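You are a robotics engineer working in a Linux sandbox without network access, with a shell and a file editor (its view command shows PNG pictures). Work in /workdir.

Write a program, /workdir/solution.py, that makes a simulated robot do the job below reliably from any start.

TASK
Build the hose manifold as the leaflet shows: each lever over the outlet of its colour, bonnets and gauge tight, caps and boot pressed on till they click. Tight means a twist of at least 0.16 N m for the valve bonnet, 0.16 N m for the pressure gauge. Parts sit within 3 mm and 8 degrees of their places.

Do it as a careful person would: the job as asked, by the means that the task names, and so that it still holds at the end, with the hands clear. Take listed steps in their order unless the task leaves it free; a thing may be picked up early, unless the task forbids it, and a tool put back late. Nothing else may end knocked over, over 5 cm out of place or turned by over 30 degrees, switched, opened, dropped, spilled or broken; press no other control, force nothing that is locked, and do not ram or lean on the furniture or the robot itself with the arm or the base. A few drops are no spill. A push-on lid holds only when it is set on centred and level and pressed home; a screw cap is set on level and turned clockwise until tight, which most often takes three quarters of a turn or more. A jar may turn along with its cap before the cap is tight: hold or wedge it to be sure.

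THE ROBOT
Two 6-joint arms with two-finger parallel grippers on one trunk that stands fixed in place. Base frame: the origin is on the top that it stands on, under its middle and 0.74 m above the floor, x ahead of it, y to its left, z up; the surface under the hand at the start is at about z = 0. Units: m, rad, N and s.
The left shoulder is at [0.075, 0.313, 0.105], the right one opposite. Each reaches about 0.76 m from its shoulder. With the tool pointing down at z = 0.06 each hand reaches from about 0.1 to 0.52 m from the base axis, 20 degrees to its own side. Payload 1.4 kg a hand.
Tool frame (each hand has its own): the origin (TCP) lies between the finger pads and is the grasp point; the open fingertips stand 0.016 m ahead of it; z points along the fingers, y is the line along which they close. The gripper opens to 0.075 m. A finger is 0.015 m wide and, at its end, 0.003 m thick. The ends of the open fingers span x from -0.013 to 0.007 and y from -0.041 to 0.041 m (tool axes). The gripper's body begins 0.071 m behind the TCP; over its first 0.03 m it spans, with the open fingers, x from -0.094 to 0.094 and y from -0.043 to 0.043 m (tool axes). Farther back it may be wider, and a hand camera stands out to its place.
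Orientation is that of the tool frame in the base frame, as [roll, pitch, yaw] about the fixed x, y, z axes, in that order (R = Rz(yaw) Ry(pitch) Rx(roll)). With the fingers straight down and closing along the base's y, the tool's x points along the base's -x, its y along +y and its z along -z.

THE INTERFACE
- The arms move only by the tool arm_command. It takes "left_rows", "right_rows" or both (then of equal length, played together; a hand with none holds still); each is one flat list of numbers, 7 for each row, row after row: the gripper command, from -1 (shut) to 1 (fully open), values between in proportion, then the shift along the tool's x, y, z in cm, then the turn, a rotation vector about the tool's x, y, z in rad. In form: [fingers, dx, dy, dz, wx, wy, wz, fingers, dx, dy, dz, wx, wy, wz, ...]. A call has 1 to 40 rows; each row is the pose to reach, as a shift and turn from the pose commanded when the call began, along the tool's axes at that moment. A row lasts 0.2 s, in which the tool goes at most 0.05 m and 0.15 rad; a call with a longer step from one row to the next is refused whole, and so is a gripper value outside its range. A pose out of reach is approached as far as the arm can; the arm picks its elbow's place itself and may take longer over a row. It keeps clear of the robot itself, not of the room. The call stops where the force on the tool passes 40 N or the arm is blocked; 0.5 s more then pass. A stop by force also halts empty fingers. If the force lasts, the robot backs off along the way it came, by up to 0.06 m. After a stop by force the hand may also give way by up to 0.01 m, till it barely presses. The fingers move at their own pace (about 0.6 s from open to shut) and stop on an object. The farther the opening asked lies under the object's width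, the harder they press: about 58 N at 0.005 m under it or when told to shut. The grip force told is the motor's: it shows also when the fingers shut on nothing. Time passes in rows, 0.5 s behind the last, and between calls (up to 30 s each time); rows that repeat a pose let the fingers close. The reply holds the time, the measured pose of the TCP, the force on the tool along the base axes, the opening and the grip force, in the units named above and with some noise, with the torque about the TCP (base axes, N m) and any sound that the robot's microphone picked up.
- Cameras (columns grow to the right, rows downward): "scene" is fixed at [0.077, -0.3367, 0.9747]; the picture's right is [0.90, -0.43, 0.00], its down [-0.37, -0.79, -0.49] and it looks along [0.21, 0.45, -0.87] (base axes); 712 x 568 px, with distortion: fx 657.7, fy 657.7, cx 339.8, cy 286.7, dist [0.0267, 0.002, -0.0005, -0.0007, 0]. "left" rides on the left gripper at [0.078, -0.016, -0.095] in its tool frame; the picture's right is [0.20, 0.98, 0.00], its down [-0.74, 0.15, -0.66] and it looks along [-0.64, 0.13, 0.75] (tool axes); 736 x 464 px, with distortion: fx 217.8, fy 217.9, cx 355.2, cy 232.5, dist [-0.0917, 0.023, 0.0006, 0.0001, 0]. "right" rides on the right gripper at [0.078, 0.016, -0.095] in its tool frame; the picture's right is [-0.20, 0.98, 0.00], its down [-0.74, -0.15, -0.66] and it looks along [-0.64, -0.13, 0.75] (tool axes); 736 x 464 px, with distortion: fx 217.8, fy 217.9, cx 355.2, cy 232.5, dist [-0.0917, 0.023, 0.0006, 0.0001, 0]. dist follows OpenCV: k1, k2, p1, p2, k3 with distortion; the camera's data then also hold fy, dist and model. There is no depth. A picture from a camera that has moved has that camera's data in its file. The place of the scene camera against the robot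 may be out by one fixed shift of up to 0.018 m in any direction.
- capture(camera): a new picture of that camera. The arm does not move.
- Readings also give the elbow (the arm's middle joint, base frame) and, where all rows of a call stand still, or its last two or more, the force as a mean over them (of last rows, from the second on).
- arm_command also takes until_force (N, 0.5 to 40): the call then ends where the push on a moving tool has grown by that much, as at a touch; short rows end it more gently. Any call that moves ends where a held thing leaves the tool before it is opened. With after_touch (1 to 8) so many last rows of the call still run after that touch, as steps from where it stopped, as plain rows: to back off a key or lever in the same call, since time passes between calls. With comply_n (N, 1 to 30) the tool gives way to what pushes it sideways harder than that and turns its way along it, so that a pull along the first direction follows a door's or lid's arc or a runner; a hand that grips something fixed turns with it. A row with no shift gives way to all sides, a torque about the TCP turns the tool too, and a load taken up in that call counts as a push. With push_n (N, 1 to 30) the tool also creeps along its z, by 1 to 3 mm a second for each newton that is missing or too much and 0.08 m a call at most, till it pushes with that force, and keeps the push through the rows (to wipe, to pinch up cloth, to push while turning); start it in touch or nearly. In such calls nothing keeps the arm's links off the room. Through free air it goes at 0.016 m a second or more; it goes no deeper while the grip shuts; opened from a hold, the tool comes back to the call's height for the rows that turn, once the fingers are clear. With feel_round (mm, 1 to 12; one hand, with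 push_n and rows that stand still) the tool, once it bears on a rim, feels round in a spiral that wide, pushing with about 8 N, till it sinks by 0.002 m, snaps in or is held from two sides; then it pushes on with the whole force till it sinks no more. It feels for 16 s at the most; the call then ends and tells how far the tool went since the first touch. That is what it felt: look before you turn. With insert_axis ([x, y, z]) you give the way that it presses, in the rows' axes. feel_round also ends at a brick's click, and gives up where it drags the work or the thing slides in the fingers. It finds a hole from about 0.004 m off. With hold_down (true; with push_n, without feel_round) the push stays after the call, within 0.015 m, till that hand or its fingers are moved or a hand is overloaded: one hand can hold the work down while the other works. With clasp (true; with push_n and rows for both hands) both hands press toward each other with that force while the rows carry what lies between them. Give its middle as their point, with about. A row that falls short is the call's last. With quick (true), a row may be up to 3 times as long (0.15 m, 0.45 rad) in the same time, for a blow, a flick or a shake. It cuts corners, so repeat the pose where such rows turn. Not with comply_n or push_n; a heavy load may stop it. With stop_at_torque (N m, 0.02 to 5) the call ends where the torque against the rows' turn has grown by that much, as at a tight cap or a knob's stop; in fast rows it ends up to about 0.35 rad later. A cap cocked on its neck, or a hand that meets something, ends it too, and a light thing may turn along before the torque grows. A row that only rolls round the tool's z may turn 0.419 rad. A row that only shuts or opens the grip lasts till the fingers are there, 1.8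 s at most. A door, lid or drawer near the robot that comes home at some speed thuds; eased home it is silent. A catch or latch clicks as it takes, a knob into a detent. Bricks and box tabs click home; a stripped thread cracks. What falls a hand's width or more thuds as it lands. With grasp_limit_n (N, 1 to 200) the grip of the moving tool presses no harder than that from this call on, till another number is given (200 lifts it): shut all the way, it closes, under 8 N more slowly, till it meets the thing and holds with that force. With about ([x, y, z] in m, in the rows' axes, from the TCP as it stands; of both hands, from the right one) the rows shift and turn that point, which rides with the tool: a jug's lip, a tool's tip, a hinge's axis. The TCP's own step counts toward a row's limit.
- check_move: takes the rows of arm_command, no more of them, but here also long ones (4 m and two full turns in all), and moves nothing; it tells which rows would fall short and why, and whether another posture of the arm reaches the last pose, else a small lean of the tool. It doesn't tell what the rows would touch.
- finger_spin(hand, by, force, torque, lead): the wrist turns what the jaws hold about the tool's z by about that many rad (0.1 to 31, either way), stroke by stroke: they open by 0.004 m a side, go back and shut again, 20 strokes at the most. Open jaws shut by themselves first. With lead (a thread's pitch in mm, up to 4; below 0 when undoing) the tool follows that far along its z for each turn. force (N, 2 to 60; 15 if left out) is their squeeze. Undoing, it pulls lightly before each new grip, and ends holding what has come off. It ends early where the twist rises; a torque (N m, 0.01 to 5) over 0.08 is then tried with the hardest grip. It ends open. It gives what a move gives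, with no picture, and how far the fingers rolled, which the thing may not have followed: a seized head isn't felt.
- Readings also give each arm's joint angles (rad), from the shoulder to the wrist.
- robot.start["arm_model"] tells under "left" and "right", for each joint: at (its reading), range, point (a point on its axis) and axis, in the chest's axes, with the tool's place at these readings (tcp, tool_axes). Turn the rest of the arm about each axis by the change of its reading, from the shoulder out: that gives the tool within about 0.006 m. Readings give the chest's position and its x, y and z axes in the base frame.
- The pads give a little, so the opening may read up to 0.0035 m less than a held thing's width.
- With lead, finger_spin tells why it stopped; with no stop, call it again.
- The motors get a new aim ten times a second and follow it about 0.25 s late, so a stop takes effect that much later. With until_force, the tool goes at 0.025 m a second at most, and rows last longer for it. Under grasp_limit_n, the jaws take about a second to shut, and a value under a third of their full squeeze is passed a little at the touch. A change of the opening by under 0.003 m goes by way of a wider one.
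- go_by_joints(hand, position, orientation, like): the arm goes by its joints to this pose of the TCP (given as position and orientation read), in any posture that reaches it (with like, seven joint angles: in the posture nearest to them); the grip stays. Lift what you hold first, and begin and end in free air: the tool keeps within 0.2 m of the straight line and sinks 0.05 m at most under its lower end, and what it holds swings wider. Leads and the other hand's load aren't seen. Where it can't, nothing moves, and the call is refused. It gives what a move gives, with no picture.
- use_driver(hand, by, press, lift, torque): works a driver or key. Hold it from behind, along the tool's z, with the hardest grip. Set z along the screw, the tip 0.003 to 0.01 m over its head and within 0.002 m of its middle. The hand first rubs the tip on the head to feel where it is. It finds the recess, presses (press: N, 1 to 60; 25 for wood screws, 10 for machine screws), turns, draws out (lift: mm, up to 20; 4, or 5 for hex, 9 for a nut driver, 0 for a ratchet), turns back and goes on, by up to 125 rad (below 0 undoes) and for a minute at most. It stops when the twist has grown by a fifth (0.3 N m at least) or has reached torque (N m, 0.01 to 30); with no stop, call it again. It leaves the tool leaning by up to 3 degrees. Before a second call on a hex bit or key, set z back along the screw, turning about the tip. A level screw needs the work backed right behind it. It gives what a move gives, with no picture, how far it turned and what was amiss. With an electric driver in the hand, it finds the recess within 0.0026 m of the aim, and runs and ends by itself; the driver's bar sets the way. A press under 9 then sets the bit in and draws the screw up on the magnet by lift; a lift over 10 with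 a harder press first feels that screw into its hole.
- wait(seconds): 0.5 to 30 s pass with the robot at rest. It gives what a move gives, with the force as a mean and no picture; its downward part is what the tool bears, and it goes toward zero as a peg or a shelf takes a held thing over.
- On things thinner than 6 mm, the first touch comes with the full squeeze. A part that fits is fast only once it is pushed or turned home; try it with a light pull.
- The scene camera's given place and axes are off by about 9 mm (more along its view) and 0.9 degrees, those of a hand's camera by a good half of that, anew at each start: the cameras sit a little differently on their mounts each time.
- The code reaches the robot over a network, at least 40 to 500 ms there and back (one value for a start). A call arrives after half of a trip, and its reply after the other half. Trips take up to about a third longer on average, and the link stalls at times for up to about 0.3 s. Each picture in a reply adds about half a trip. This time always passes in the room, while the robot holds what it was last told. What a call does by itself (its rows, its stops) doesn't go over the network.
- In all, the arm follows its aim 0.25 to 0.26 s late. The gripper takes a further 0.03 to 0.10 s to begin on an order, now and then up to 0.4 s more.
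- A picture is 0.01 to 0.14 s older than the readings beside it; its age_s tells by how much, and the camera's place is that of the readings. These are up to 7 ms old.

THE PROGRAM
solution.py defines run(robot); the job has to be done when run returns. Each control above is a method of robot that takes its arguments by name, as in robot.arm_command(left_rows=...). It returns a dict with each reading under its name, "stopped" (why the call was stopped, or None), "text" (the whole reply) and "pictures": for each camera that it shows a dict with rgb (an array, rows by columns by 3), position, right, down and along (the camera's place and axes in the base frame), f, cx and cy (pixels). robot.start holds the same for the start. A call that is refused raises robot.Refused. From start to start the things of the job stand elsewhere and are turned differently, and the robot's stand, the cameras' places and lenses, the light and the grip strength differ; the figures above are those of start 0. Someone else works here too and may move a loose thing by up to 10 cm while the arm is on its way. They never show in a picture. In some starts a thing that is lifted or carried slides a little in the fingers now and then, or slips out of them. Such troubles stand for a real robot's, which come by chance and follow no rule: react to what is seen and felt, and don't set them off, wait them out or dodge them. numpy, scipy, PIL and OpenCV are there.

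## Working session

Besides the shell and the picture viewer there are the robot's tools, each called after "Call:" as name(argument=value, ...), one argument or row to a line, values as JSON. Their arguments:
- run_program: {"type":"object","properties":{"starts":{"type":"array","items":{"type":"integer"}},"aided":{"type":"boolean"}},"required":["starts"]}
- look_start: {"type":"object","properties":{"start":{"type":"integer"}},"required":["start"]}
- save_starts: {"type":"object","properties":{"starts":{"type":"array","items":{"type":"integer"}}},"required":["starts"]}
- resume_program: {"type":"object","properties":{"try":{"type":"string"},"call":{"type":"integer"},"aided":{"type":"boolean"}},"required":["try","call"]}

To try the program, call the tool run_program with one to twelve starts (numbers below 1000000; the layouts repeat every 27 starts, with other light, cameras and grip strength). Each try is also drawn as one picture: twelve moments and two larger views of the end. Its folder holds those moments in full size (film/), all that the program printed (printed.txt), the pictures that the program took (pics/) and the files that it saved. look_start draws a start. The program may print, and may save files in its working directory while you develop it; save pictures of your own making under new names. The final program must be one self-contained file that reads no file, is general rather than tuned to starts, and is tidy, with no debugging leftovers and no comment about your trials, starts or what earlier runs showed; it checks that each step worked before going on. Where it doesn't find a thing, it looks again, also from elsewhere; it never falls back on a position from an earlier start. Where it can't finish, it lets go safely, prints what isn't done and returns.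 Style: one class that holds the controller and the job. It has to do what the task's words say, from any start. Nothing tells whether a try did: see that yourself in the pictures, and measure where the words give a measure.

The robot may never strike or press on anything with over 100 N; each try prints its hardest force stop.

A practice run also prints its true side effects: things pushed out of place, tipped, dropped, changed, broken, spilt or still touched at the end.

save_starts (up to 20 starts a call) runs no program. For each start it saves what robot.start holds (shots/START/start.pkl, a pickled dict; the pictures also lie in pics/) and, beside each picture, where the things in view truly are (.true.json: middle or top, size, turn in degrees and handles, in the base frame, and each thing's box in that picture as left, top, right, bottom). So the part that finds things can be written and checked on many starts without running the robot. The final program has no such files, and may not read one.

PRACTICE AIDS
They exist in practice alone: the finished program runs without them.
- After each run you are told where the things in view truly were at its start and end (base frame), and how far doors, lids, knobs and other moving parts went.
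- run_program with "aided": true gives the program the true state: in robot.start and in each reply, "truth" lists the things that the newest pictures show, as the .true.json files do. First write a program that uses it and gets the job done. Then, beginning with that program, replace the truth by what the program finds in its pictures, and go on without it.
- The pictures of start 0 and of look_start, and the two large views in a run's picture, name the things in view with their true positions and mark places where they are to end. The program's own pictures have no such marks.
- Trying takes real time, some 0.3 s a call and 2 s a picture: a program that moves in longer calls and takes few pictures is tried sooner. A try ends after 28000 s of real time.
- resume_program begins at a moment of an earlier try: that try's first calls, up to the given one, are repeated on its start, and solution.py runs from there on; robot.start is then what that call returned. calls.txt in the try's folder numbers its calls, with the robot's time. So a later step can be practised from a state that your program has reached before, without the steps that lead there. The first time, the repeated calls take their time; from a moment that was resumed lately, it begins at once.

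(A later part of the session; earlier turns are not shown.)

Call:
run_program(
  starts=[204,215,212,207,208,195,196,200,189,192,198,210],
  aided=false,
)

```text
start 204: the program ran to its end; ended at 2154 s after 1659 calls; force stops 0; side effects: none; picture: runs/051_start204/film.png
truly, at the start (base frame, m): manifold body middle [0.452, 0.356, 0.04], turned -86.0 degrees; valve plug middle [0.484, 0.563, 0.052], turned 142.0 degrees; gland ring middle [0.12, 0.496, 0.007], turned -35.0 degrees; spacer collar middle [0.415, -0.117, 0.005], turned 103.0 degrees; valve lever middle [0.617, 0.024, 0.008], turned 172.0 degrees; valve plug middle [0.293, 0.483, 0.052], turned 106.0 degrees; gland ring middle [0.545, 0.618, 0.007], turned -167.0 degrees; spacer collar middle [0.152, 0.315, 0.005], turned 152.0 degrees; valve lever middle [0.277, -0.032, 0.008], turned 104.0 degrees; valve plug middle [0.175, 0.397, 0.052], turned -37.0 degrees; gland ring middle [0.221, 0.579, 0.007], turned -37.0 degrees; spacer collar middle [0.368, 0.132, 0.005], turned 159.0 degrees; valve lever middle [0.516, 0.064, 0.008], turned -110.0 degrees; valve bonnet middle [0.309, 0.615, 0.011], turned -127.0 degrees; stem cap middle [0.124, -0.098, 0.007], turned 71.0 degrees; valve bonnet middle [0.443, 0.659, 0.011], turned 177.0 degrees
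truly, at the end (base frame, m): manifold body middle [0.452, 0.356, 0.04], turned -86.0 degrees; spacer collar middle [0.429, 0.259, 0.088], turned 148.0 degrees; valve lever middle [0.378, 0.444, 0.099], turned -85.0 degrees; spacer collar middle [0.422, 0.353, 0.089], turned 166.0 degrees; valve lever middle [0.385, 0.35, 0.099], turned -86.0 degrees; spacer collar middle [0.414, 0.448, 0.088], turned -148.0 degrees; valve lever middle [0.391, 0.256, 0.099], turned -86.0 degrees; valve bonnet middle [0.415, 0.448, 0.073], turned -138.0 degrees; stem cap middle [0.415, 0.448, 0.118], turned 176.0 degrees; valve bonnet middle [0.429, 0.259, 0.073], turned 140.0 degrees; stem cap middle [0.422, 0.353, 0.118], turned -89.0 degrees; valve bonnet middle [0.422, 0.353, 0.073], turned -44.0 degrees; stem cap middle [0.428, 0.259, 0.118], turned -106.0 degrees; pressure gauge middle [0.504, 0.359, 0.089], turned -9.0 degrees; gauge boot middle [0.504, 0.359, 0.101], turned 127.0 degrees; gauge holder middle [0.27, 0.37, 0.01], turned -90.0 degrees
collar: the arm was stopped on its way
The manifold is built.

start 215: the program ran to its end; ended at 2324 s after 1194 calls; force stops 1, the hardest at 40 N; side effects: none; picture: runs/051_start215/film.png
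truly, at the start (base frame, m): manifold body middle [0.463, 0.206, 0.04], turned -90.0 degrees; valve plug middle [0.319, 0.565, 0.052], turned -86.0 degrees; gland ring middle [0.518, 0.374, 0.007], turned -12.0 degrees; spacer collar middle [0.39, -0.235, 0.005], turned -120.0 degrees; valve lever middle [0.324, -0.104, 0.008], turned -172.0 degrees; valve plug middle [0.256, 0.569, 0.052], turned 99.0 degrees; gland ring middle [0.378, 0.517, 0.007], turned 87.0 degrees; spacer collar middle [0.313, -0.273, 0.005], turned 35.0 degrees; valve lever middle [0.433, -0.176, 0.008], turned -92.0 degrees; valve plug middle [0.512, 0.448, 0.052], turned 130.0 degrees; gland ring middle [0.528, 0.562, 0.007], turned 178.0 degrees; spacer collar middle [0.442, 0.014, 0.005], turned 13.0 degrees; valve lever middle [0.608, -0.04, 0.008], turned -28.0 degrees; valve bonnet middle [0.226, 0.41, 0.011], turned 11.0 degrees; stem cap middle [0.507, -0.224, 0.007], turned 95.0 degrees; valve bonnet middle [0.432, 0.446, 0.011], turned -38.0 degrees
truly, at the end (base frame, m): manifold body middle [0.463, 0.207, 0.04], turned -90.0 degrees; spacer collar middle [0.433, 0.207, 0.088], turned 0.0 degrees; valve lever middle [0.396, 0.301, 0.099], turned -90.0 degrees; spacer collar middle [0.433, 0.301, 0.088], turned -174.0 degrees; valve lever middle [0.396, 0.206, 0.099], turned -90.0 degrees; valve plug middle [0.433, 0.112, 0.068], turned 90.0 degrees; spacer collar middle [0.433, 0.112, 0.088], turned 10.0 degrees; valve lever middle [0.396, 0.112, 0.099], turned -90.0 degrees; valve bonnet middle [0.433, 0.206, 0.073], turned -38.0 degrees; stem cap middle [0.433, 0.301, 0.118], turned -125.0 degrees; valve bonnet middle [0.433, 0.111, 0.073], turned -73.0 degrees;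 stem cap middle [0.433, 0.112, 0.118], turned -65.0 degrees; valve bonnet middle [0.433, 0.301, 0.073], turned -74.0 degrees; stem cap middle [0.433, 0.206, 0.118], turned 2.0 degrees; pressure gauge middle [0.515, 0.207, 0.089], turned 121.0 degrees; gauge boot middle [0.515, 0.207, 0.101], turned 98.0 degrees
blue lever: the arm was stopped on its way
The manifold is built.

start 212: the program ran to its end; ended at 4418 s after 1954 calls; force stops 8, the hardest at 40 N; side effects: none; picture: runs/051_start212/film.png
truly, at the start (base frame, m): manifold body middle [0.46, 0.263, 0.04], turned -85.0 degrees; valve plug middle [0.122, 0.418, 0.052], turned -31.0 degrees; gland ring middle [0.236, 0.485, 0.007], turned 77.0 degrees; spacer collar middle [0.181, 0.334, 0.005], turned -115.0 degrees; valve lever middle [0.374, 0.081, 0.008], turned 110.0 degrees; valve plug middle [0.167, 0.561, 0.052], turned 171.0 degrees; gland ring middle [0.357, 0.445, 0.007], turned -16.0 degrees; spacer collar middle [0.529, 0.096, 0.005], turned -11.0 degrees; valve lever middle [0.683, -0.003, 0.008], turned 154.0 degrees; valve plug middle [0.516, 0.767, 0.052], turned 135.0 degrees; gland ring middle [0.319, 0.688, 0.007], turned 166.0 degrees; spacer collar middle [0.401, -0.042, 0.005], turned -174.0 degrees; valve lever middle [0.499, -0.136, 0.008], turned -87.0 degrees; valve bonnet middle [0.54, 0.55, 0.011], turned 130.0 degrees; stem cap middle [0.316, 0.162, 0.007], turned 67.0 degrees; valve bonnet middle [0.358, 0.547, 0.011], turned 55.0 degrees
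truly, at the end (base frame, m): manifold body middle [0.46, 0.263, 0.04], turned -85.0 degrees; spacer collar middle [0.422, 0.355, 0.088], turned -168.0 degrees; valve lever middle [0.385, 0.352, 0.099], turned -85.0 degrees; valve plug middle [0.437, 0.166, 0.068], turned 92.0 degrees; spacer collar middle [0.43, 0.26, 0.088], turned -49.0 degrees; valve lever middle [0.392, 0.258, 0.099], turned -85.0 degrees; spacer collar middle [0.438, 0.166, 0.088], turned -149.0 degrees; valve lever middle [0.4, 0.165, 0.099], turned -88.0 degrees; valve bonnet middle [0.423, 0.356, 0.073], turned 143.0 degrees; stem cap middle [0.422, 0.355, 0.118], turned 74.0 degrees; valve bonnet middle [0.438, 0.166, 0.073], turned -10.0 degrees; stem cap middle [0.429, 0.261, 0.118], turned 166.0 degrees; valve bonnet middle [0.43, 0.261, 0.073], turned 162.0 degrees; stem cap middle [0.437, 0.166, 0.118], turned 96.0 degrees; pressure gauge middle [0.512, 0.267, 0.089], turned -33.0 degrees; gauge boot middle [0.512, 0.267, 0.101], turned 14.0 degrees
bonnet: the bonnet slipped out of the fingers
yellow lever: the yellow lever could not be picked up
yellow lever: the yellow lever could not be picked up
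yellow lever: the yellow lever could not be picked up
The manifold is built.

start 207: the program ran to its end; ended at 2334 s after 1429 calls; force stops 1, the hardest at 40 N; side effects: none; picture: runs/051_start207/film.png
truly, at the start (base frame, m): manifold body middle [0.455, 0.087, 0.04], turned -87.0 degrees; valve plug middle [0.304, 0.296, 0.052], turned -77.0 degrees; gland ring middle [0.557, 0.365, 0.007], turned -138.0 degrees; spacer collar middle [0.384, -0.213, 0.005], turned -90.0 degrees; valve lever middle [0.372, -0.348, 0.008], turned 151.0 degrees; valve plug middle [0.2, 0.049, 0.052], turned -12.0 degrees; gland ring middle [0.271, 0.424, 0.007], turned 170.0 degrees; spacer collar middle [0.556, -0.161, 0.005], turned 103.0 degrees; valve lever middle [0.24, -0.084, 0.008], turned 137.0 degrees; valve plug middle [0.459, 0.354, 0.052], turned 112.0 degrees; gland ring middle [0.515, 0.518, 0.007], turned 164.0 degrees; spacer collar middle [0.193, -0.259, 0.005], turned 57.0 degrees; valve lever middle [0.508, -0.343, 0.008], turned -81.0 degrees; valve bonnet middle [0.438, 0.268, 0.011], turned -10.0 degrees; stem cap middle [0.236, -0.17, 0.007], turned 115.0 degrees; valve bonnet middle [0.627, 0.531, 0.011], turned -102.0 degrees
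truly, at the end (base frame, m): manifold body middle [0.455, 0.087, 0.04], turned -87.0 degrees; spacer collar middle [0.426, 0.086, 0.088], turned 17.0 degrees; valve lever middle [0.384, 0.178, 0.099], turned -86.0 degrees; spacer collar middle [0.421, 0.181, 0.088], turned -139.0 degrees; valve lever middle [0.388, 0.084, 0.099], turned -87.0 degrees; spacer collar middle [0.43, -0.009, 0.088], turned 93.0 degrees; valve lever middle [0.393, -0.01, 0.099], turned -88.0 degrees; valve bonnet middle [0.425, 0.086, 0.073], turned 71.0 degrees; stem cap middle [0.431, -0.009, 0.118], turned 145.0 degrees; valve bonnet middle [0.421, 0.18, 0.073], turned -126.0 degrees; stem cap middle [0.425, 0.086, 0.118], turned -58.0 degrees; valve bonnet middle [0.43, -0.009, 0.073], turned -109.0 degrees; stem cap middle [0.421, 0.181, 0.118], turned 3.0 degrees; pressure gauge middle [0.507, 0.09, 0.089], turned 27.0 degrees; gauge boot middle [0.507, 0.09, 0.101], turned -158.0 degrees; gauge holder middle [0.27, 0.17, 0.01], turned -90.0 degrees
plug: the plug slipped out of the fingers
gauge: the arm was stopped on its way
gauge: the gauge slipped out of the fingers
The manifold is built.

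start 208: the program ran to its end; ended at 1255 s after 962 calls; force stops 0; side effects: none; picture: runs/051_start208/film.png
truly, at the start (base frame, m): manifold body middle [0.483, 0.142, 0.04], turned -88.0 degrees; valve plug middle [0.482, 0.389, 0.052], turned 26.0 degrees; gland ring middle [0.268, 0.313, 0.007], turned 76.0 degrees; spacer collar middle [0.256, 0.114, 0.005], turned -36.0 degrees; valve lever middle [0.145, -0.209, 0.008], turned -110.0 degrees; valve plug middle [0.616, 0.576, 0.052], turned 84.0 degrees; gland ring middle [0.262, 0.51, 0.007], turned -88.0 degrees; spacer collar middle [0.316, -0.234, 0.005], turned -119.0 degrees; valve lever middle [0.283, 0.015, 0.008], turned -136.0 degrees; valve plug middle [0.512, 0.327, 0.052], turned -23.0 degrees; gland ring middle [0.463, 0.535, 0.007], turned 70.0 degrees; spacer collar middle [0.42, -0.14, 0.005], turned 141.0 degrees; valve lever middle [0.586, -0.15, 0.008], turned -95.0 degrees; valve bonnet middle [0.183, 0.284, 0.011], turned 120.0 degrees; stem cap middle [0.2, -0.037, 0.007], turned 145.0 degrees; valve bonnet middle [0.362, 0.341, 0.011], turned 25.0 degrees
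truly, at the end (base frame, m): manifold body middle [0.483, 0.142, 0.04], turned -88.0 degrees; valve plug middle [0.456, 0.046, 0.068], turned -20.0 degrees; gland ring middle [0.45, 0.237, 0.071], turned 47.0 degrees; spacer collar middle [0.256, 0.114, 0.005], turned -36.0 degrees; valve lever middle [0.145, -0.209, 0.008], turned -110.0 degrees; valve plug middle [0.45, 0.237, 0.068], turned 82.0 degrees; valve lever middle [0.283, 0.015, 0.008], turned -136.0 degrees; valve plug middle [0.453, 0.142, 0.068], turned -49.0 degrees; spacer collar middle [0.42, -0.14, 0.005], turned 141.0 degrees; valve lever middle [0.586, -0.15, 0.008], turned -95.0 degrees; valve bonnet middle [0.14, 0.371, 0.011], turned 127.0 degrees; stem cap middle [0.2, -0.037, 0.007], turned 145.0 degrees; valve bonnet middle [0.456, 0.047, 0.073], turned -2.0 degrees; stem cap middle [0.36, -0.036, 0.007], turned -14.0 degrees; valve bonnet middle [0.453, 0.142, 0.073], turned 122.0 degrees; stem cap middle [0.36, -0.154, 0.007], turned 21.0 degrees
plug: the plug slipped out of the fingers
Stopped, as no bonnet is within reach. Not done: bonnet (green), gauge (port), boot (port), collar (blue), collar (yellow), collar (green), blue lever (blue), yellow lever (yellow), green lever (green), cap (blue), cap (yellow), cap (green).

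start 195: the program ran to its end; ended at 1996 s after 1251 calls; force stops 0; side effects: none; picture: runs/051_start195/film.png
truly, at the start (base frame, m): manifold body middle [0.454, 0.225, 0.04], turned 177.0 degrees; valve plug middle [0.171, 0.214, 0.052], turned -111.0 degrees; gland ring middle [0.53, 0.494, 0.007], turned 19.0 degrees; spacer collar middle [0.23, -0.12, 0.005], turned 72.0 degrees; valve lever middle [0.144, -0.003, 0.008], turned 161.0 degrees; valve plug middle [0.341, 0.538, 0.052], turned -95.0 degrees; gland ring middle [0.452, 0.375, 0.007], turned -88.0 degrees; spacer collar middle [0.323, 0.028, 0.005], turned 78.0 degrees; valve lever middle [0.276, 0.083, 0.008], turned 90.0 degrees; valve plug middle [0.677, 0.577, 0.052], turned 128.0 degrees; gland ring middle [0.63, 0.642, 0.007], turned 21.0 degrees; spacer collar middle [0.411, -0.096, 0.005], turned 108.0 degrees; valve lever middle [0.449, 0.011, 0.008], turned -49.0 degrees; valve bonnet middle [0.311, 0.629, 0.011], turned -118.0 degrees; stem cap middle [0.291, -0.069, 0.007], turned -67.0 degrees; valve bonnet middle [0.443, 0.598, 0.011], turned -88.0 degrees
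truly, at the end (base frame, m): manifold body middle [0.454, 0.225, 0.04], turned 177.0 degrees; spacer collar middle [0.361, 0.26, 0.088], turned 131.0 degrees; valve lever middle [0.554, 0.287, 0.099], turned 174.0 degrees; spacer collar middle [0.456, 0.255, 0.088], turned 117.0 degrees; valve lever middle [0.457, 0.293, 0.099], turned 177.0 degrees; spacer collar middle [0.551, 0.25, 0.088], turned 153.0 degrees; valve lever middle [0.362, 0.298, 0.099], turned 178.0 degrees; valve bonnet middle [0.551, 0.25, 0.073], turned -160.0 degrees; stem cap middle [0.55, 0.25, 0.118], turned -13.0 degrees; valve bonnet middle [0.456, 0.255, 0.073], turned -116.0 degrees; stem cap middle [0.456, 0.256, 0.118], turned 60.0 degrees; valve bonnet middle [0.361, 0.26, 0.073], turned 50.0 degrees; stem cap middle [0.361, 0.261, 0.118], turned 72.0 degrees; pressure gauge middle [0.452, 0.173, 0.089], turned -124.0 degrees; gauge boot middle [0.452, 0.173, 0.101], turned -37.0 degrees; gauge holder middle [0.27, 0.32, 0.01], turned -90.0 degrees
The manifold is built.

start 196: the program ran to its end; ended at 2300 s after 1577 calls; force stops 0; side effects: none; picture: runs/051_start196/film.png
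truly, at the start (base frame, m): manifold body middle [0.462, 0.313, 0.04], turned -87.0 degrees; valve plug middle [0.152, 0.332, 0.052], turned 139.0 degrees; gland ring middle [0.259, 0.173, 0.007], turned -87.0 degrees; spacer collar middle [0.32, 0.001, 0.005], turned 59.0 degrees; valve lever middle [0.375, 0.114, 0.008], turned 131.0 degrees; valve plug middle [0.359, 0.55, 0.052], turned 94.0 degrees; gland ring middle [0.534, 0.495, 0.007], turned -47.0 degrees; spacer collar middle [0.642, -0.021, 0.005], turned -151.0 degrees; valve lever middle [0.467, -0.093, 0.008], turned -94.0 degrees; valve plug middle [0.379, 0.485, 0.052], turned 140.0 degrees; gland ring middle [0.557, 0.752, 0.007], turned 110.0 degrees; spacer collar middle [0.626, -0.096, 0.005], turned -46.0 degrees; valve lever middle [0.483, 0.013, 0.008], turned 167.0 degrees; valve bonnet middle [0.338, 0.653, 0.011], turned -2.0 degrees; stem cap middle [0.373, -0.135, 0.007], turned 35.0 degrees; valve bonnet middle [0.702, 0.659, 0.011], turned 159.0 degrees
truly, at the end (base frame, m): manifold body middle [0.462, 0.313, 0.04], turned -87.0 degrees; spacer collar middle [0.437, 0.217, 0.088], turned 95.0 degrees; valve lever middle [0.39, 0.404, 0.099], turned -86.0 degrees; spacer collar middle [0.432, 0.312, 0.088], turned -12.0 degrees; valve lever middle [0.394, 0.31, 0.099], turned -86.0 degrees; spacer collar middle [0.427, 0.407, 0.088], turned 138.0 degrees; valve lever middle [0.399, 0.215, 0.099], turned -87.0 degrees; valve bonnet middle [0.437, 0.217, 0.073], turned -47.0 degrees; stem cap middle [0.427, 0.406, 0.118], turned 105.0 degrees; valve bonnet middle [0.432, 0.312, 0.073], turned 143.0 degrees; stem cap middle [0.436, 0.217, 0.118], turned 1.0 degrees; valve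 bonnet middle [0.427, 0.407, 0.073], turned 55.0 degrees; stem cap middle [0.431, 0.312, 0.118], turned -59.0 degrees; pressure gauge middle [0.514, 0.316, 0.089], turned 121.0 degrees; gauge boot middle [0.514, 0.316, 0.101], turned 68.0 degrees; gauge holder middle [0.237, 0.372, 0.01], turned -70.0 degrees
plug: the plug slipped out of the fingers
yellow lever: the yellow lever slipped out of the fingers
The manifold is built.

start 200: the program ran to its end; ended at 1869 s after 1086 calls; force stops 0; side effects: none; picture: runs/051_start200/film.png
truly, at the start (base frame, m): manifold body middle [0.393, 0.239, 0.04], turned -92.0 degrees; valve plug middle [0.398, 0.581, 0.052], turned -178.0 degrees; gland ring middle [0.341, 0.534, 0.007], turned -5.0 degrees; spacer collar middle [0.163, 0.093, 0.005], turned 152.0 degrees; valve lever middle [0.514, -0.102, 0.008], turned -9.0 degrees; valve plug middle [0.365, 0.435, 0.052], turned 55.0 degrees; gland ring middle [0.258, 0.66, 0.007], turned -40.0 degrees; spacer collar middle [0.371, -0.047, 0.005], turned 118.0 degrees; valve lever middle [0.406, -0.139, 0.008], turned -3.0 degrees; valve plug middle [0.254, 0.481, 0.052], turned 5.0 degrees; gland ring middle [0.4, 0.501, 0.007], turned -153.0 degrees; spacer collar middle [0.313, -0.185, 0.005], turned -79.0 degrees; valve lever middle [0.309, 0.046, 0.008], turned 91.0 degrees; valve bonnet middle [0.273, 0.55, 0.011], turned -78.0 degrees; stem cap middle [0.165, 0.234, 0.007], turned -35.0 degrees; valve bonnet middle [0.573, 0.546, 0.011], turned 104.0 degrees
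truly, at the end (base frame, m): manifold body middle [0.393, 0.239, 0.04], turned -92.0 degrees; valve plug middle [0.361, 0.145, 0.068], turned 88.0 degrees; spacer collar middle [0.363, 0.24, 0.088], turned -156.0 degrees; valve lever middle [0.33, 0.337, 0.099], turned -92.0 degrees; spacer collar middle [0.36, 0.146, 0.088], turned 135.0 degrees; valve lever middle [0.326, 0.242, 0.099], turned -92.0 degrees; spacer collar middle [0.367, 0.335, 0.088], turned -10.0 degrees; valve lever middle [0.324, 0.147, 0.099], turned -92.0 degrees; valve bonnet middle [0.36, 0.146, 0.073], turned -136.0 degrees; stem cap middle [0.364, 0.241, 0.118], turned -45.0 degrees; valve bonnet middle [0.363, 0.24, 0.073], turned 85.0 degrees; stem cap middle [0.367, 0.335, 0.118], turned -139.0 degrees; valve bonnet middle [0.367, 0.335, 0.073], turned -114.0 degrees; stem cap middle [0.361, 0.145, 0.118], turned -15.0 degrees; pressure gauge middle [0.445, 0.238, 0.089], turned 14.0 degrees; gauge boot middle [0.445, 0.238, 0.101], turned -130.0 degrees
blue lever: the blue lever slipped out of the fingers
The manifold is built.

start 189: the program ran to its end; ended at 2100 s after 1157 calls; force stops 0; side effects: none; picture: runs/051_start189/film.png
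truly, at the start (base frame, m): manifold body middle [0.476, 0.174, 0.04], turned -87.0 degrees; valve plug middle [0.176, 0.573, 0.052], turned 69.0 degrees; gland ring middle [0.437, 0.579, 0.007], turned 124.0 degrees; spacer collar middle [0.436, -0.189, 0.005], turned -149.0 degrees; valve lever middle [0.222, -0.122, 0.008], turned -69.0 degrees; valve plug middle [0.251, 0.652, 0.052], turned -1.0 degrees; gland ring middle [0.318, 0.483, 0.007], turned 70.0 degrees; spacer collar middle [0.248, -0.268, 0.005], turned -165.0 degrees; valve lever middle [0.521, -0.196, 0.008], turned 142.0 degrees; valve plug middle [0.598, 0.52, 0.052], turned -126.0 degrees; gland ring middle [0.548, 0.399, 0.007], turned 88.0 degrees; valve lever middle [0.358, -0.106, 0.008], turned 10.0 degrees; valve bonnet middle [0.24, 0.378, 0.011], turned 92.0 degrees; stem cap middle [0.226, 0.185, 0.007], turned -16.0 degrees; valve bonnet middle [0.474, 0.449, 0.011], turned 129.0 degrees; stem cap middle [0.194, 0.034, 0.007], turned -19.0 degrees
truly, at the end (base frame, m): manifold body middle [0.476, 0.174, 0.04], turned -87.0 degrees; valve plug middle [0.451, 0.077, 0.068], turned -87.0 degrees; spacer collar middle [0.446, 0.172, 0.088], turned -33.0 degrees; valve lever middle [0.404, 0.265, 0.099], turned -87.0 degrees; spacer collar middle [0.441, 0.267, 0.088], turned -16.0 degrees; valve lever middle [0.409, 0.171, 0.099], turned -87.0 degrees; spacer collar middle [0.451, 0.077, 0.088], turned 85.0 degrees; valve lever middle [0.414, 0.075, 0.099], turned -87.0 degrees; valve bonnet middle [0.441, 0.267, 0.073], turned 66.0 degrees; stem cap middle [0.446, 0.173, 0.118], turned -13.0 degrees; valve bonnet middle [0.451, 0.077, 0.073], turned 96.0 degrees; stem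 cap middle [0.451, 0.077, 0.118], turned 15.0 degrees; valve bonnet middle [0.446, 0.172, 0.073], turned -3.0 degrees; stem cap middle [0.441, 0.268, 0.118], turned 172.0 degrees; pressure gauge middle [0.528, 0.176, 0.089], turned 44.0 degrees; gauge boot middle [0.528, 0.176, 0.101], turned -34.0 degrees
The manifold is built.

start 192: the program ran to its end; ended at 2221 s after 1243 calls; force stops 0; side effects: none; picture: runs/051_start192/film.png
truly, at the start (base frame, m): manifold body middle [0.444, 0.2, 0.04], turned -90.0 degrees; gland ring middle [0.407, 0.362, 0.007], turned 7.0 degrees; spacer collar middle [0.512, -0.233, 0.005], turned -171.0 degrees; valve lever middle [0.331, -0.297, 0.008], turned 78.0 degrees; valve plug middle [0.161, 0.227, 0.052], turned -58.0 degrees; gland ring middle [0.544, 0.626, 0.007], turned -154.0 degrees; spacer collar middle [0.239, 0.194, 0.005], turned -35.0 degrees; valve lever middle [0.581, -0.046, 0.008], turned 91.0 degrees; valve plug middle [0.409, 0.69, 0.052], turned 144.0 degrees; gland ring middle [0.454, 0.611, 0.007], turned -95.0 degrees; spacer collar middle [0.31, -0.091, 0.005], turned -2.0 degrees; valve lever middle [0.394, -0.013, 0.008], turned 32.0 degrees; valve bonnet middle [0.549, 0.515, 0.011], turned 52.0 degrees; stem cap middle [0.496, -0.117, 0.007], turned 96.0 degrees; valve bonnet middle [0.444, 0.431, 0.011], turned -71.0 degrees; stem cap middle [0.364, -0.225, 0.007], turned -20.0 degrees
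truly, at the end (base frame, m): manifold body middle [0.445, 0.2, 0.04], turned -90.0 degrees; spacer collar middle [0.414, 0.294, 0.088], turned -30.0 degrees; valve lever middle [0.376, 0.294, 0.099], turned -90.0 degrees; spacer collar middle [0.415, 0.2, 0.088], turned -22.0 degrees; valve lever middle [0.378, 0.2, 0.099], turned -90.0 degrees; valve plug middle [0.415, 0.104, 0.068], turned 90.0 degrees; spacer collar middle [0.415, 0.104, 0.088], turned 29.0 degrees; valve lever middle [0.378, 0.105, 0.099], turned -90.0 degrees; valve bonnet middle [0.414, 0.294, 0.073], turned 46.0 degrees; stem cap middle [0.415, 0.2, 0.118], turned -152.0 degrees; valve bonnet middle [0.415, 0.104, 0.073], turned -99.0 degrees; stem cap middle [0.413, 0.295, 0.118], turned 115.0 degrees; valve bonnet middle [0.415, 0.199, 0.073], turned 37.0 degrees; stem cap middle [0.415, 0.104, 0.118], turned 151.0 degrees; pressure gauge middle [0.497, 0.2, 0.089], turned 80.0 degrees; gauge boot middle [0.497, 0.2, 0.101], turned 75.0 degrees
yellow lever: the yellow lever slipped out of the fingers
The manifold is built.

start 198: the program ran to its end; ended at 2021 s after 1154 calls; force stops 1, the hardest at 40 N; side effects: none; picture: runs/051_start198/film.png
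truly, at the start (base frame, m): manifold body middle [0.425, 0.111, 0.04], turned -85.0 degrees; valve plug middle [0.264, 0.414, 0.052], turned 173.0 degrees; gland ring middle [0.363, 0.375, 0.007], turned -113.0 degrees; spacer collar middle [0.282, -0.208, 0.005], turned 2.0 degrees; valve lever middle [0.402, -0.166, 0.008], turned -96.0 degrees; valve plug middle [0.451, 0.419, 0.052], turned 80.0 degrees; gland ring middle [0.277, 0.07, 0.007], turned 5.0 degrees; spacer collar middle [0.319, -0.096, 0.005], turned -106.0 degrees; valve lever middle [0.4, -0.298, 0.008], turned -150.0 degrees; valve plug middle [0.146, 0.407, 0.052], turned 13.0 degrees; gland ring middle [0.384, 0.303, 0.007], turned -147.0 degrees; spacer collar middle [0.198, 0.054, 0.005], turned -136.0 degrees; valve lever middle [0.51, -0.105, 0.008], turned -88.0 degrees; valve bonnet middle [0.189, 0.535, 0.011], turned 109.0 degrees; stem cap middle [0.302, -0.163, 0.007], turned -48.0 degrees; valve bonnet middle [0.369, 0.543, 0.011], turned 150.0 degrees
truly, at the end (base frame, m): manifold body middle [0.425, 0.111, 0.04], turned -85.0 degrees; spacer collar middle [0.386, 0.202, 0.088], turned 53.0 degrees; valve lever middle [0.349, 0.2, 0.101], turned -85.0 degrees; spacer collar middle [0.395, 0.108, 0.088], turned -79.0 degrees; valve lever middle [0.358, 0.105, 0.099], turned -85.0 degrees; spacer collar middle [0.404, 0.013, 0.088], turned -115.0 degrees; valve lever middle [0.367, 0.011, 0.099], turned -85.0 degrees; valve bonnet middle [0.395, 0.108, 0.073], turned 33.0 degrees; stem cap middle [0.404, 0.014, 0.118], turned -26.0 degrees; valve bonnet middle [0.386, 0.202, 0.073], turned 109.0 degrees; stem cap middle [0.386, 0.203, 0.118], turned 98.0 degrees; valve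 bonnet middle [0.404, 0.013, 0.073], turned -86.0 degrees; stem cap middle [0.395, 0.108, 0.118], turned -96.0 degrees; pressure gauge middle [0.477, 0.115, 0.089], turned 55.0 degrees; gauge boot middle [0.477, 0.115, 0.101], turned 147.0 degrees; gauge holder middle [0.22, 0.22, 0.01], turned -90.0 degrees
gauge: the arm was stopped on its way
The manifold is built.

start 210: the program ran to its end; ended at 2022 s after 1120 calls; force stops 0; side effects: none; picture: runs/051_start210/film.png
truly, at the start (base frame, m): manifold body middle [0.409, 0.08, 0.04], turned -90.0 degrees; valve plug middle [0.443, 0.383, 0.052], turned -131.0 degrees; gland ring middle [0.173, 0.449, 0.007], turned -150.0 degrees; spacer collar middle [0.228, -0.196, 0.005], turned -151.0 degrees; valve lever middle [0.457, -0.315, 0.008], turned 167.0 degrees; valve plug middle [0.228, 0.001, 0.052], turned 118.0 degrees; gland ring middle [0.48, 0.318, 0.007], turned -171.0 degrees; spacer collar middle [0.388, -0.255, 0.005], turned -36.0 degrees; valve lever middle [0.231, -0.46, 0.008], turned -55.0 degrees; valve plug middle [0.258, 0.19, 0.052], turned 57.0 degrees; gland ring middle [0.544, 0.401, 0.007], turned 20.0 degrees; spacer collar middle [0.225, -0.325, 0.005], turned 82.0 degrees; valve lever middle [0.027, -0.133, 0.008], turned -51.0 degrees; valve bonnet middle [0.244, 0.37, 0.011], turned -116.0 degrees; stem cap middle [0.461, -0.43, 0.007], turned -56.0 degrees; valve bonnet middle [0.358, 0.369, 0.011], turned 52.0 degrees
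truly, at the end (base frame, m): manifold body middle [0.409, 0.08, 0.04], turned -90.0 degrees; spacer collar middle [0.379, -0.015, 0.088], turned -124.0 degrees; valve lever middle [0.342, 0.175, 0.1], turned -90.0 degrees; spacer collar middle [0.379, 0.08, 0.088], turned 49.0 degrees; valve lever middle [0.342, 0.081, 0.099], turned -90.0 degrees; spacer collar middle [0.379, 0.174, 0.088], turned -161.0 degrees; valve lever middle [0.342, -0.015, 0.099], turned -91.0 degrees; valve bonnet middle [0.379, 0.08, 0.073], turned -169.0 degrees; stem cap middle [0.379, 0.175, 0.118], turned 91.0 degrees; valve bonnet middle [0.379, -0.015, 0.073], turned 11.0 degrees; stem cap middle [0.379, -0.016, 0.118], turned 33.0 degrees; valve bonnet middle [0.38, 0.175, 0.073], turned -2.0 degrees; stem cap middle [0.379, 0.08, 0.118], turned 111.0 degrees; pressure gauge middle [0.461, 0.08, 0.089], turned -67.0 degrees; gauge boot middle [0.461, 0.08, 0.101], turned 45.0 degrees; gauge holder middle [0.22, 0.12, 0.01], turned -90.0 degrees
The manifold is built.
```

```bash
cd /workdir; cmp solution.py old/solution_051.py && echo same; ls runs/051_start208 runs/051_start208/film; python3 - <<'E'
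import cv2,numpy as np
im=cv2.imread('runs/051_start208/film.png'); print(im.shape)
E
ls runs/051_start208/pics | wc -l; tail -5 runs/051_start208/calls.txt | cut -c1-200
```

```text
same
runs/051_start208:
calls.txt
film
film.png
pics
printed.txt
solution.py

runs/051_start208/film:
00_0s.png
01_41s.png
02_90s.png
03_121s.png
04_211s.png
05_297s.png
06_425s.png
07_589s.png
08_804s.png
09_942s.png
10_1103s.png
11_1255s.png
(1000, 1280, 3)
258
958 1246.0 s check_move
959 1247.0 s check_move
960 1248.7 s arm_command
961 1249.8 s arm_command
962 1254.6 s arm_command
```

View /workdir/runs/051_start208/film.png

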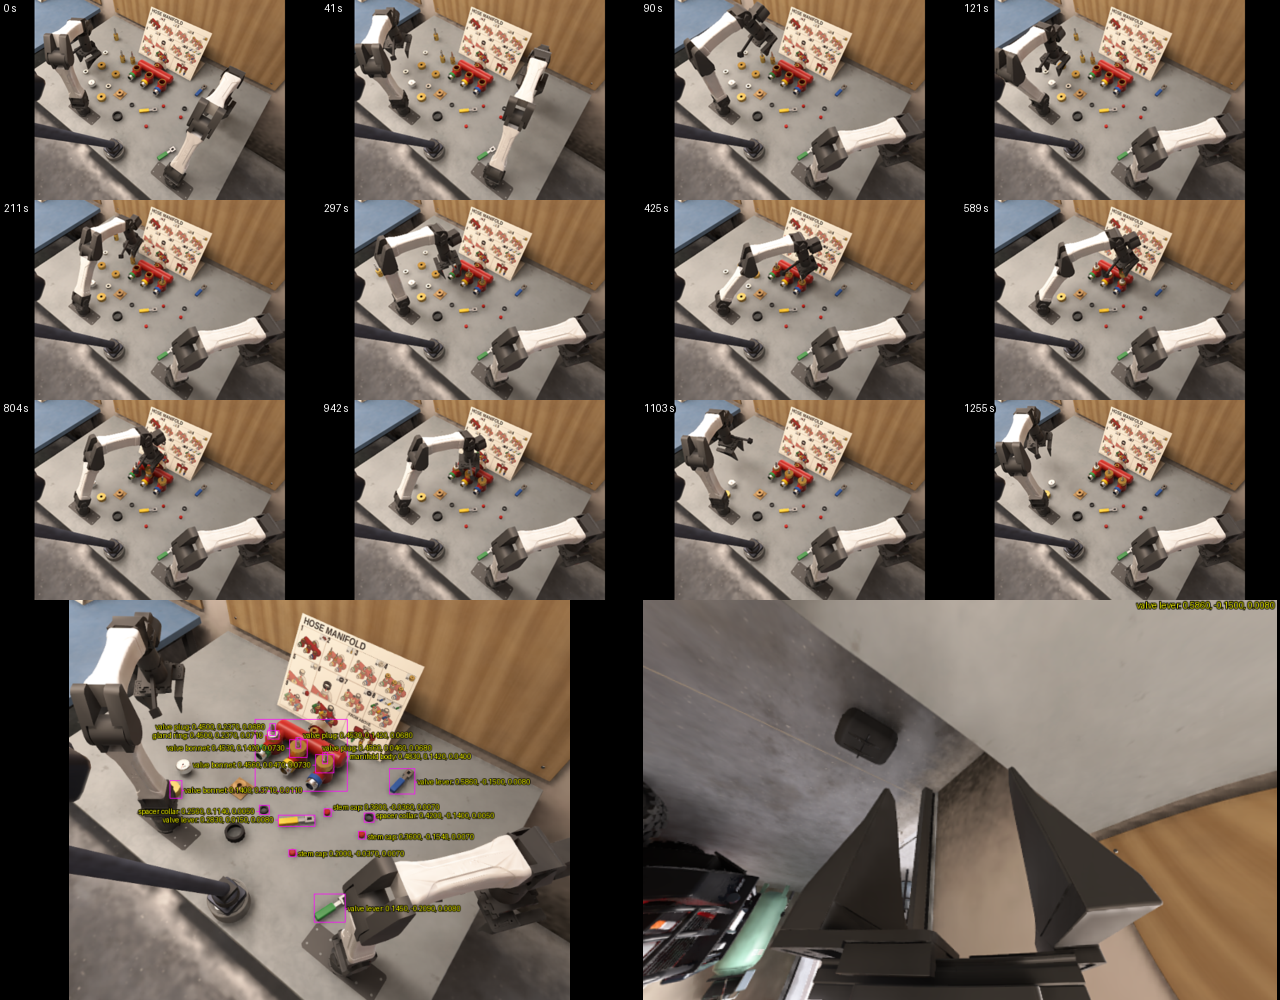

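```bash
cd /workdir; python3 - <<'E'
import cv2,numpy as np,glob
ims=[]
for k in (204,215,212,207,195,196,200,189,192,198,210):
    im=cv2.imread(sorted(glob.glob(f'runs/051_start{k}/film/*.png'))[-1]); h=cv2.cvtColor(im,cv2.COLOR_BGR2HSV)
    red=(((h[...,0]<6)|(h[...,0]>174))&(h[...,1]>150)&(h[...,2]>60)).astype(np.float32)
    y,x=np.unravel_index(cv2.blur(red,(61,61)).argmax(),red.shape); s=int(im.shape[1]*0.125)
    x=np.clip(x,s,im.shape[1]-s); y=np.clip(y,s,im.shape[0]-s)
    c=cv2.resize(im[y-s:y+s,x-s:x+s],(360,360),interpolation=cv2.INTER_CUBIC); cv2.putText(c,str(k),(5,20),0,0.6,(0,255,255),2); ims.append(c)
ims.append(ims[0]*0)
cv2.imwrite('v/a.png',np.vstack([np.hstack(ims[i:i+4]) for i in (0,4,8)]))
E
```

```text
(no output)
```

View /workdir/v/a.png

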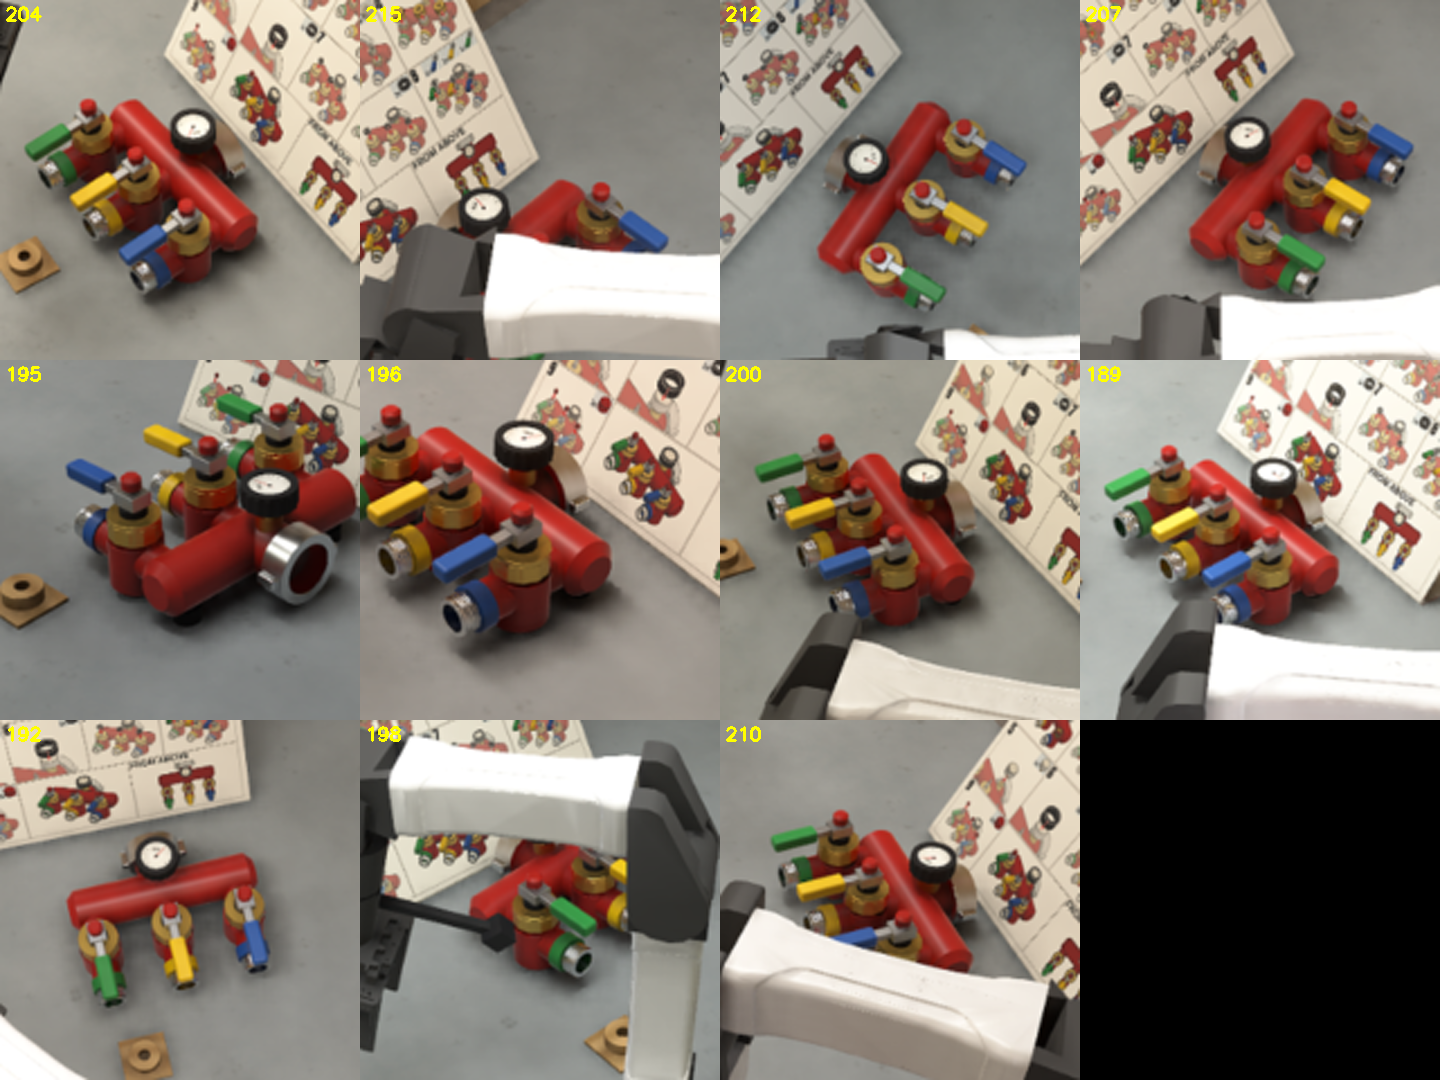

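```bash
cd /workdir; python3 - <<'E'
import cv2,numpy as np,glob,os
ims=[]
for k in (215,198):
    F=sorted(glob.glob(f'runs/051_start{k}/pics/*.png'),key=lambda f:int(os.path.basename(f).split('_')[0]))
    ims.append(np.hstack([cv2.imread(f) for f in (F[-3],F[-1])]))
cv2.imwrite('v/a.png',np.vstack(ims))
E
grep -niE "start [0-9]|trial|debug|earlier run|pickle|open\(|sys\." solution.py; grep -c "^class " solution.py; cmp solution.py runs/051_start210/solution.py && echo identical
```

```text
3
identical
```

View /workdir/v/a.png

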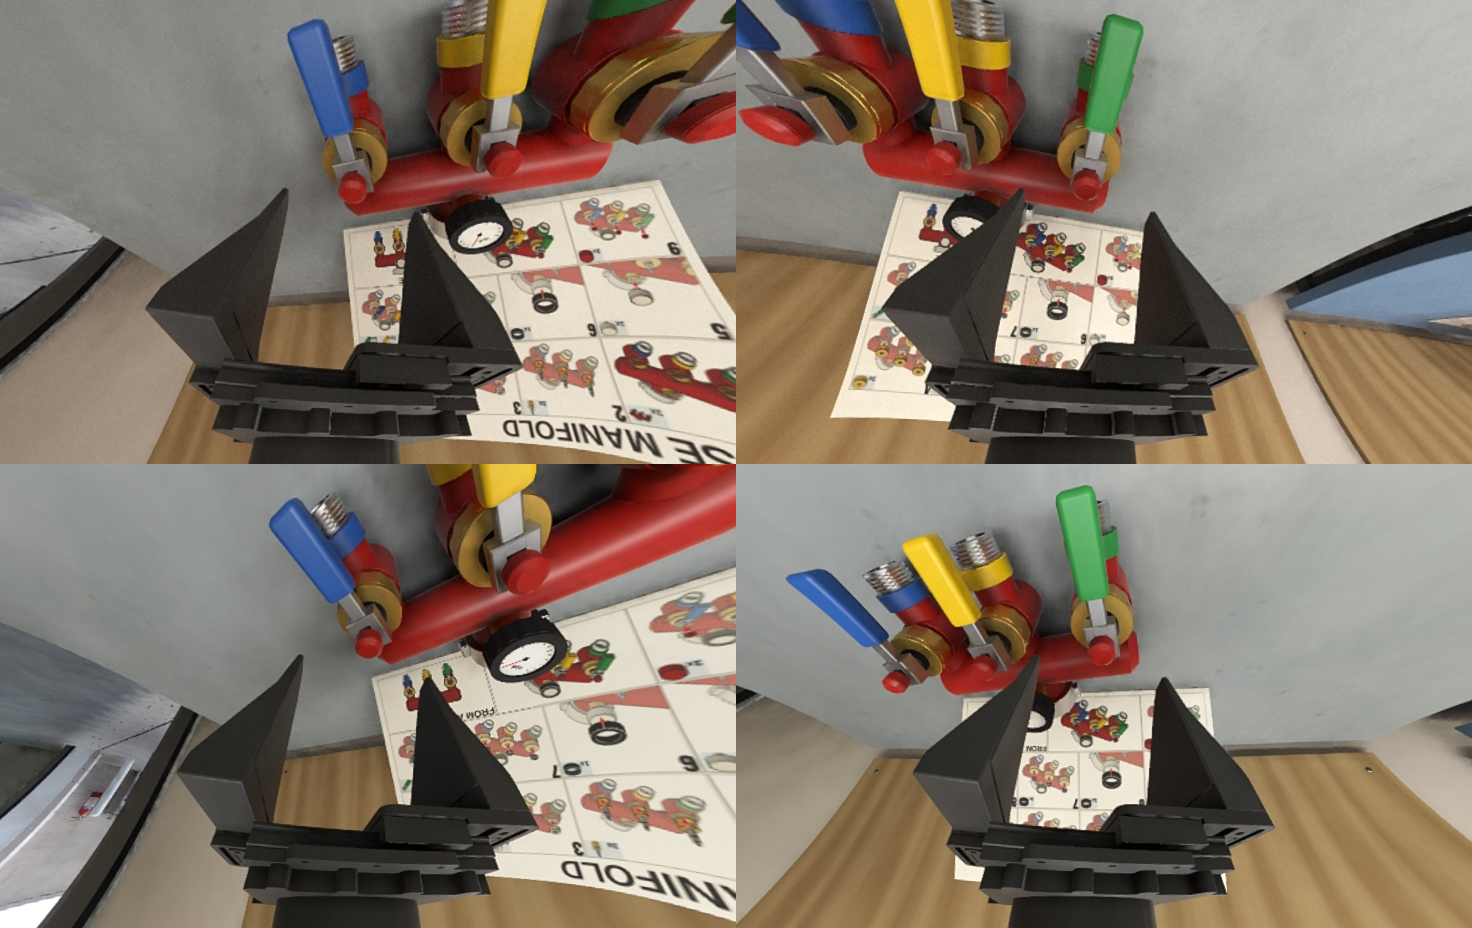

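```bash
cd /workdir && cmp solution.py old/solution_051.py && echo identical && python3 -c "import ast;ast.parse(open('solution.py').read());print('parses')" && wc -l solution.py
```

```text
identical
parses
1907 solution.py
```

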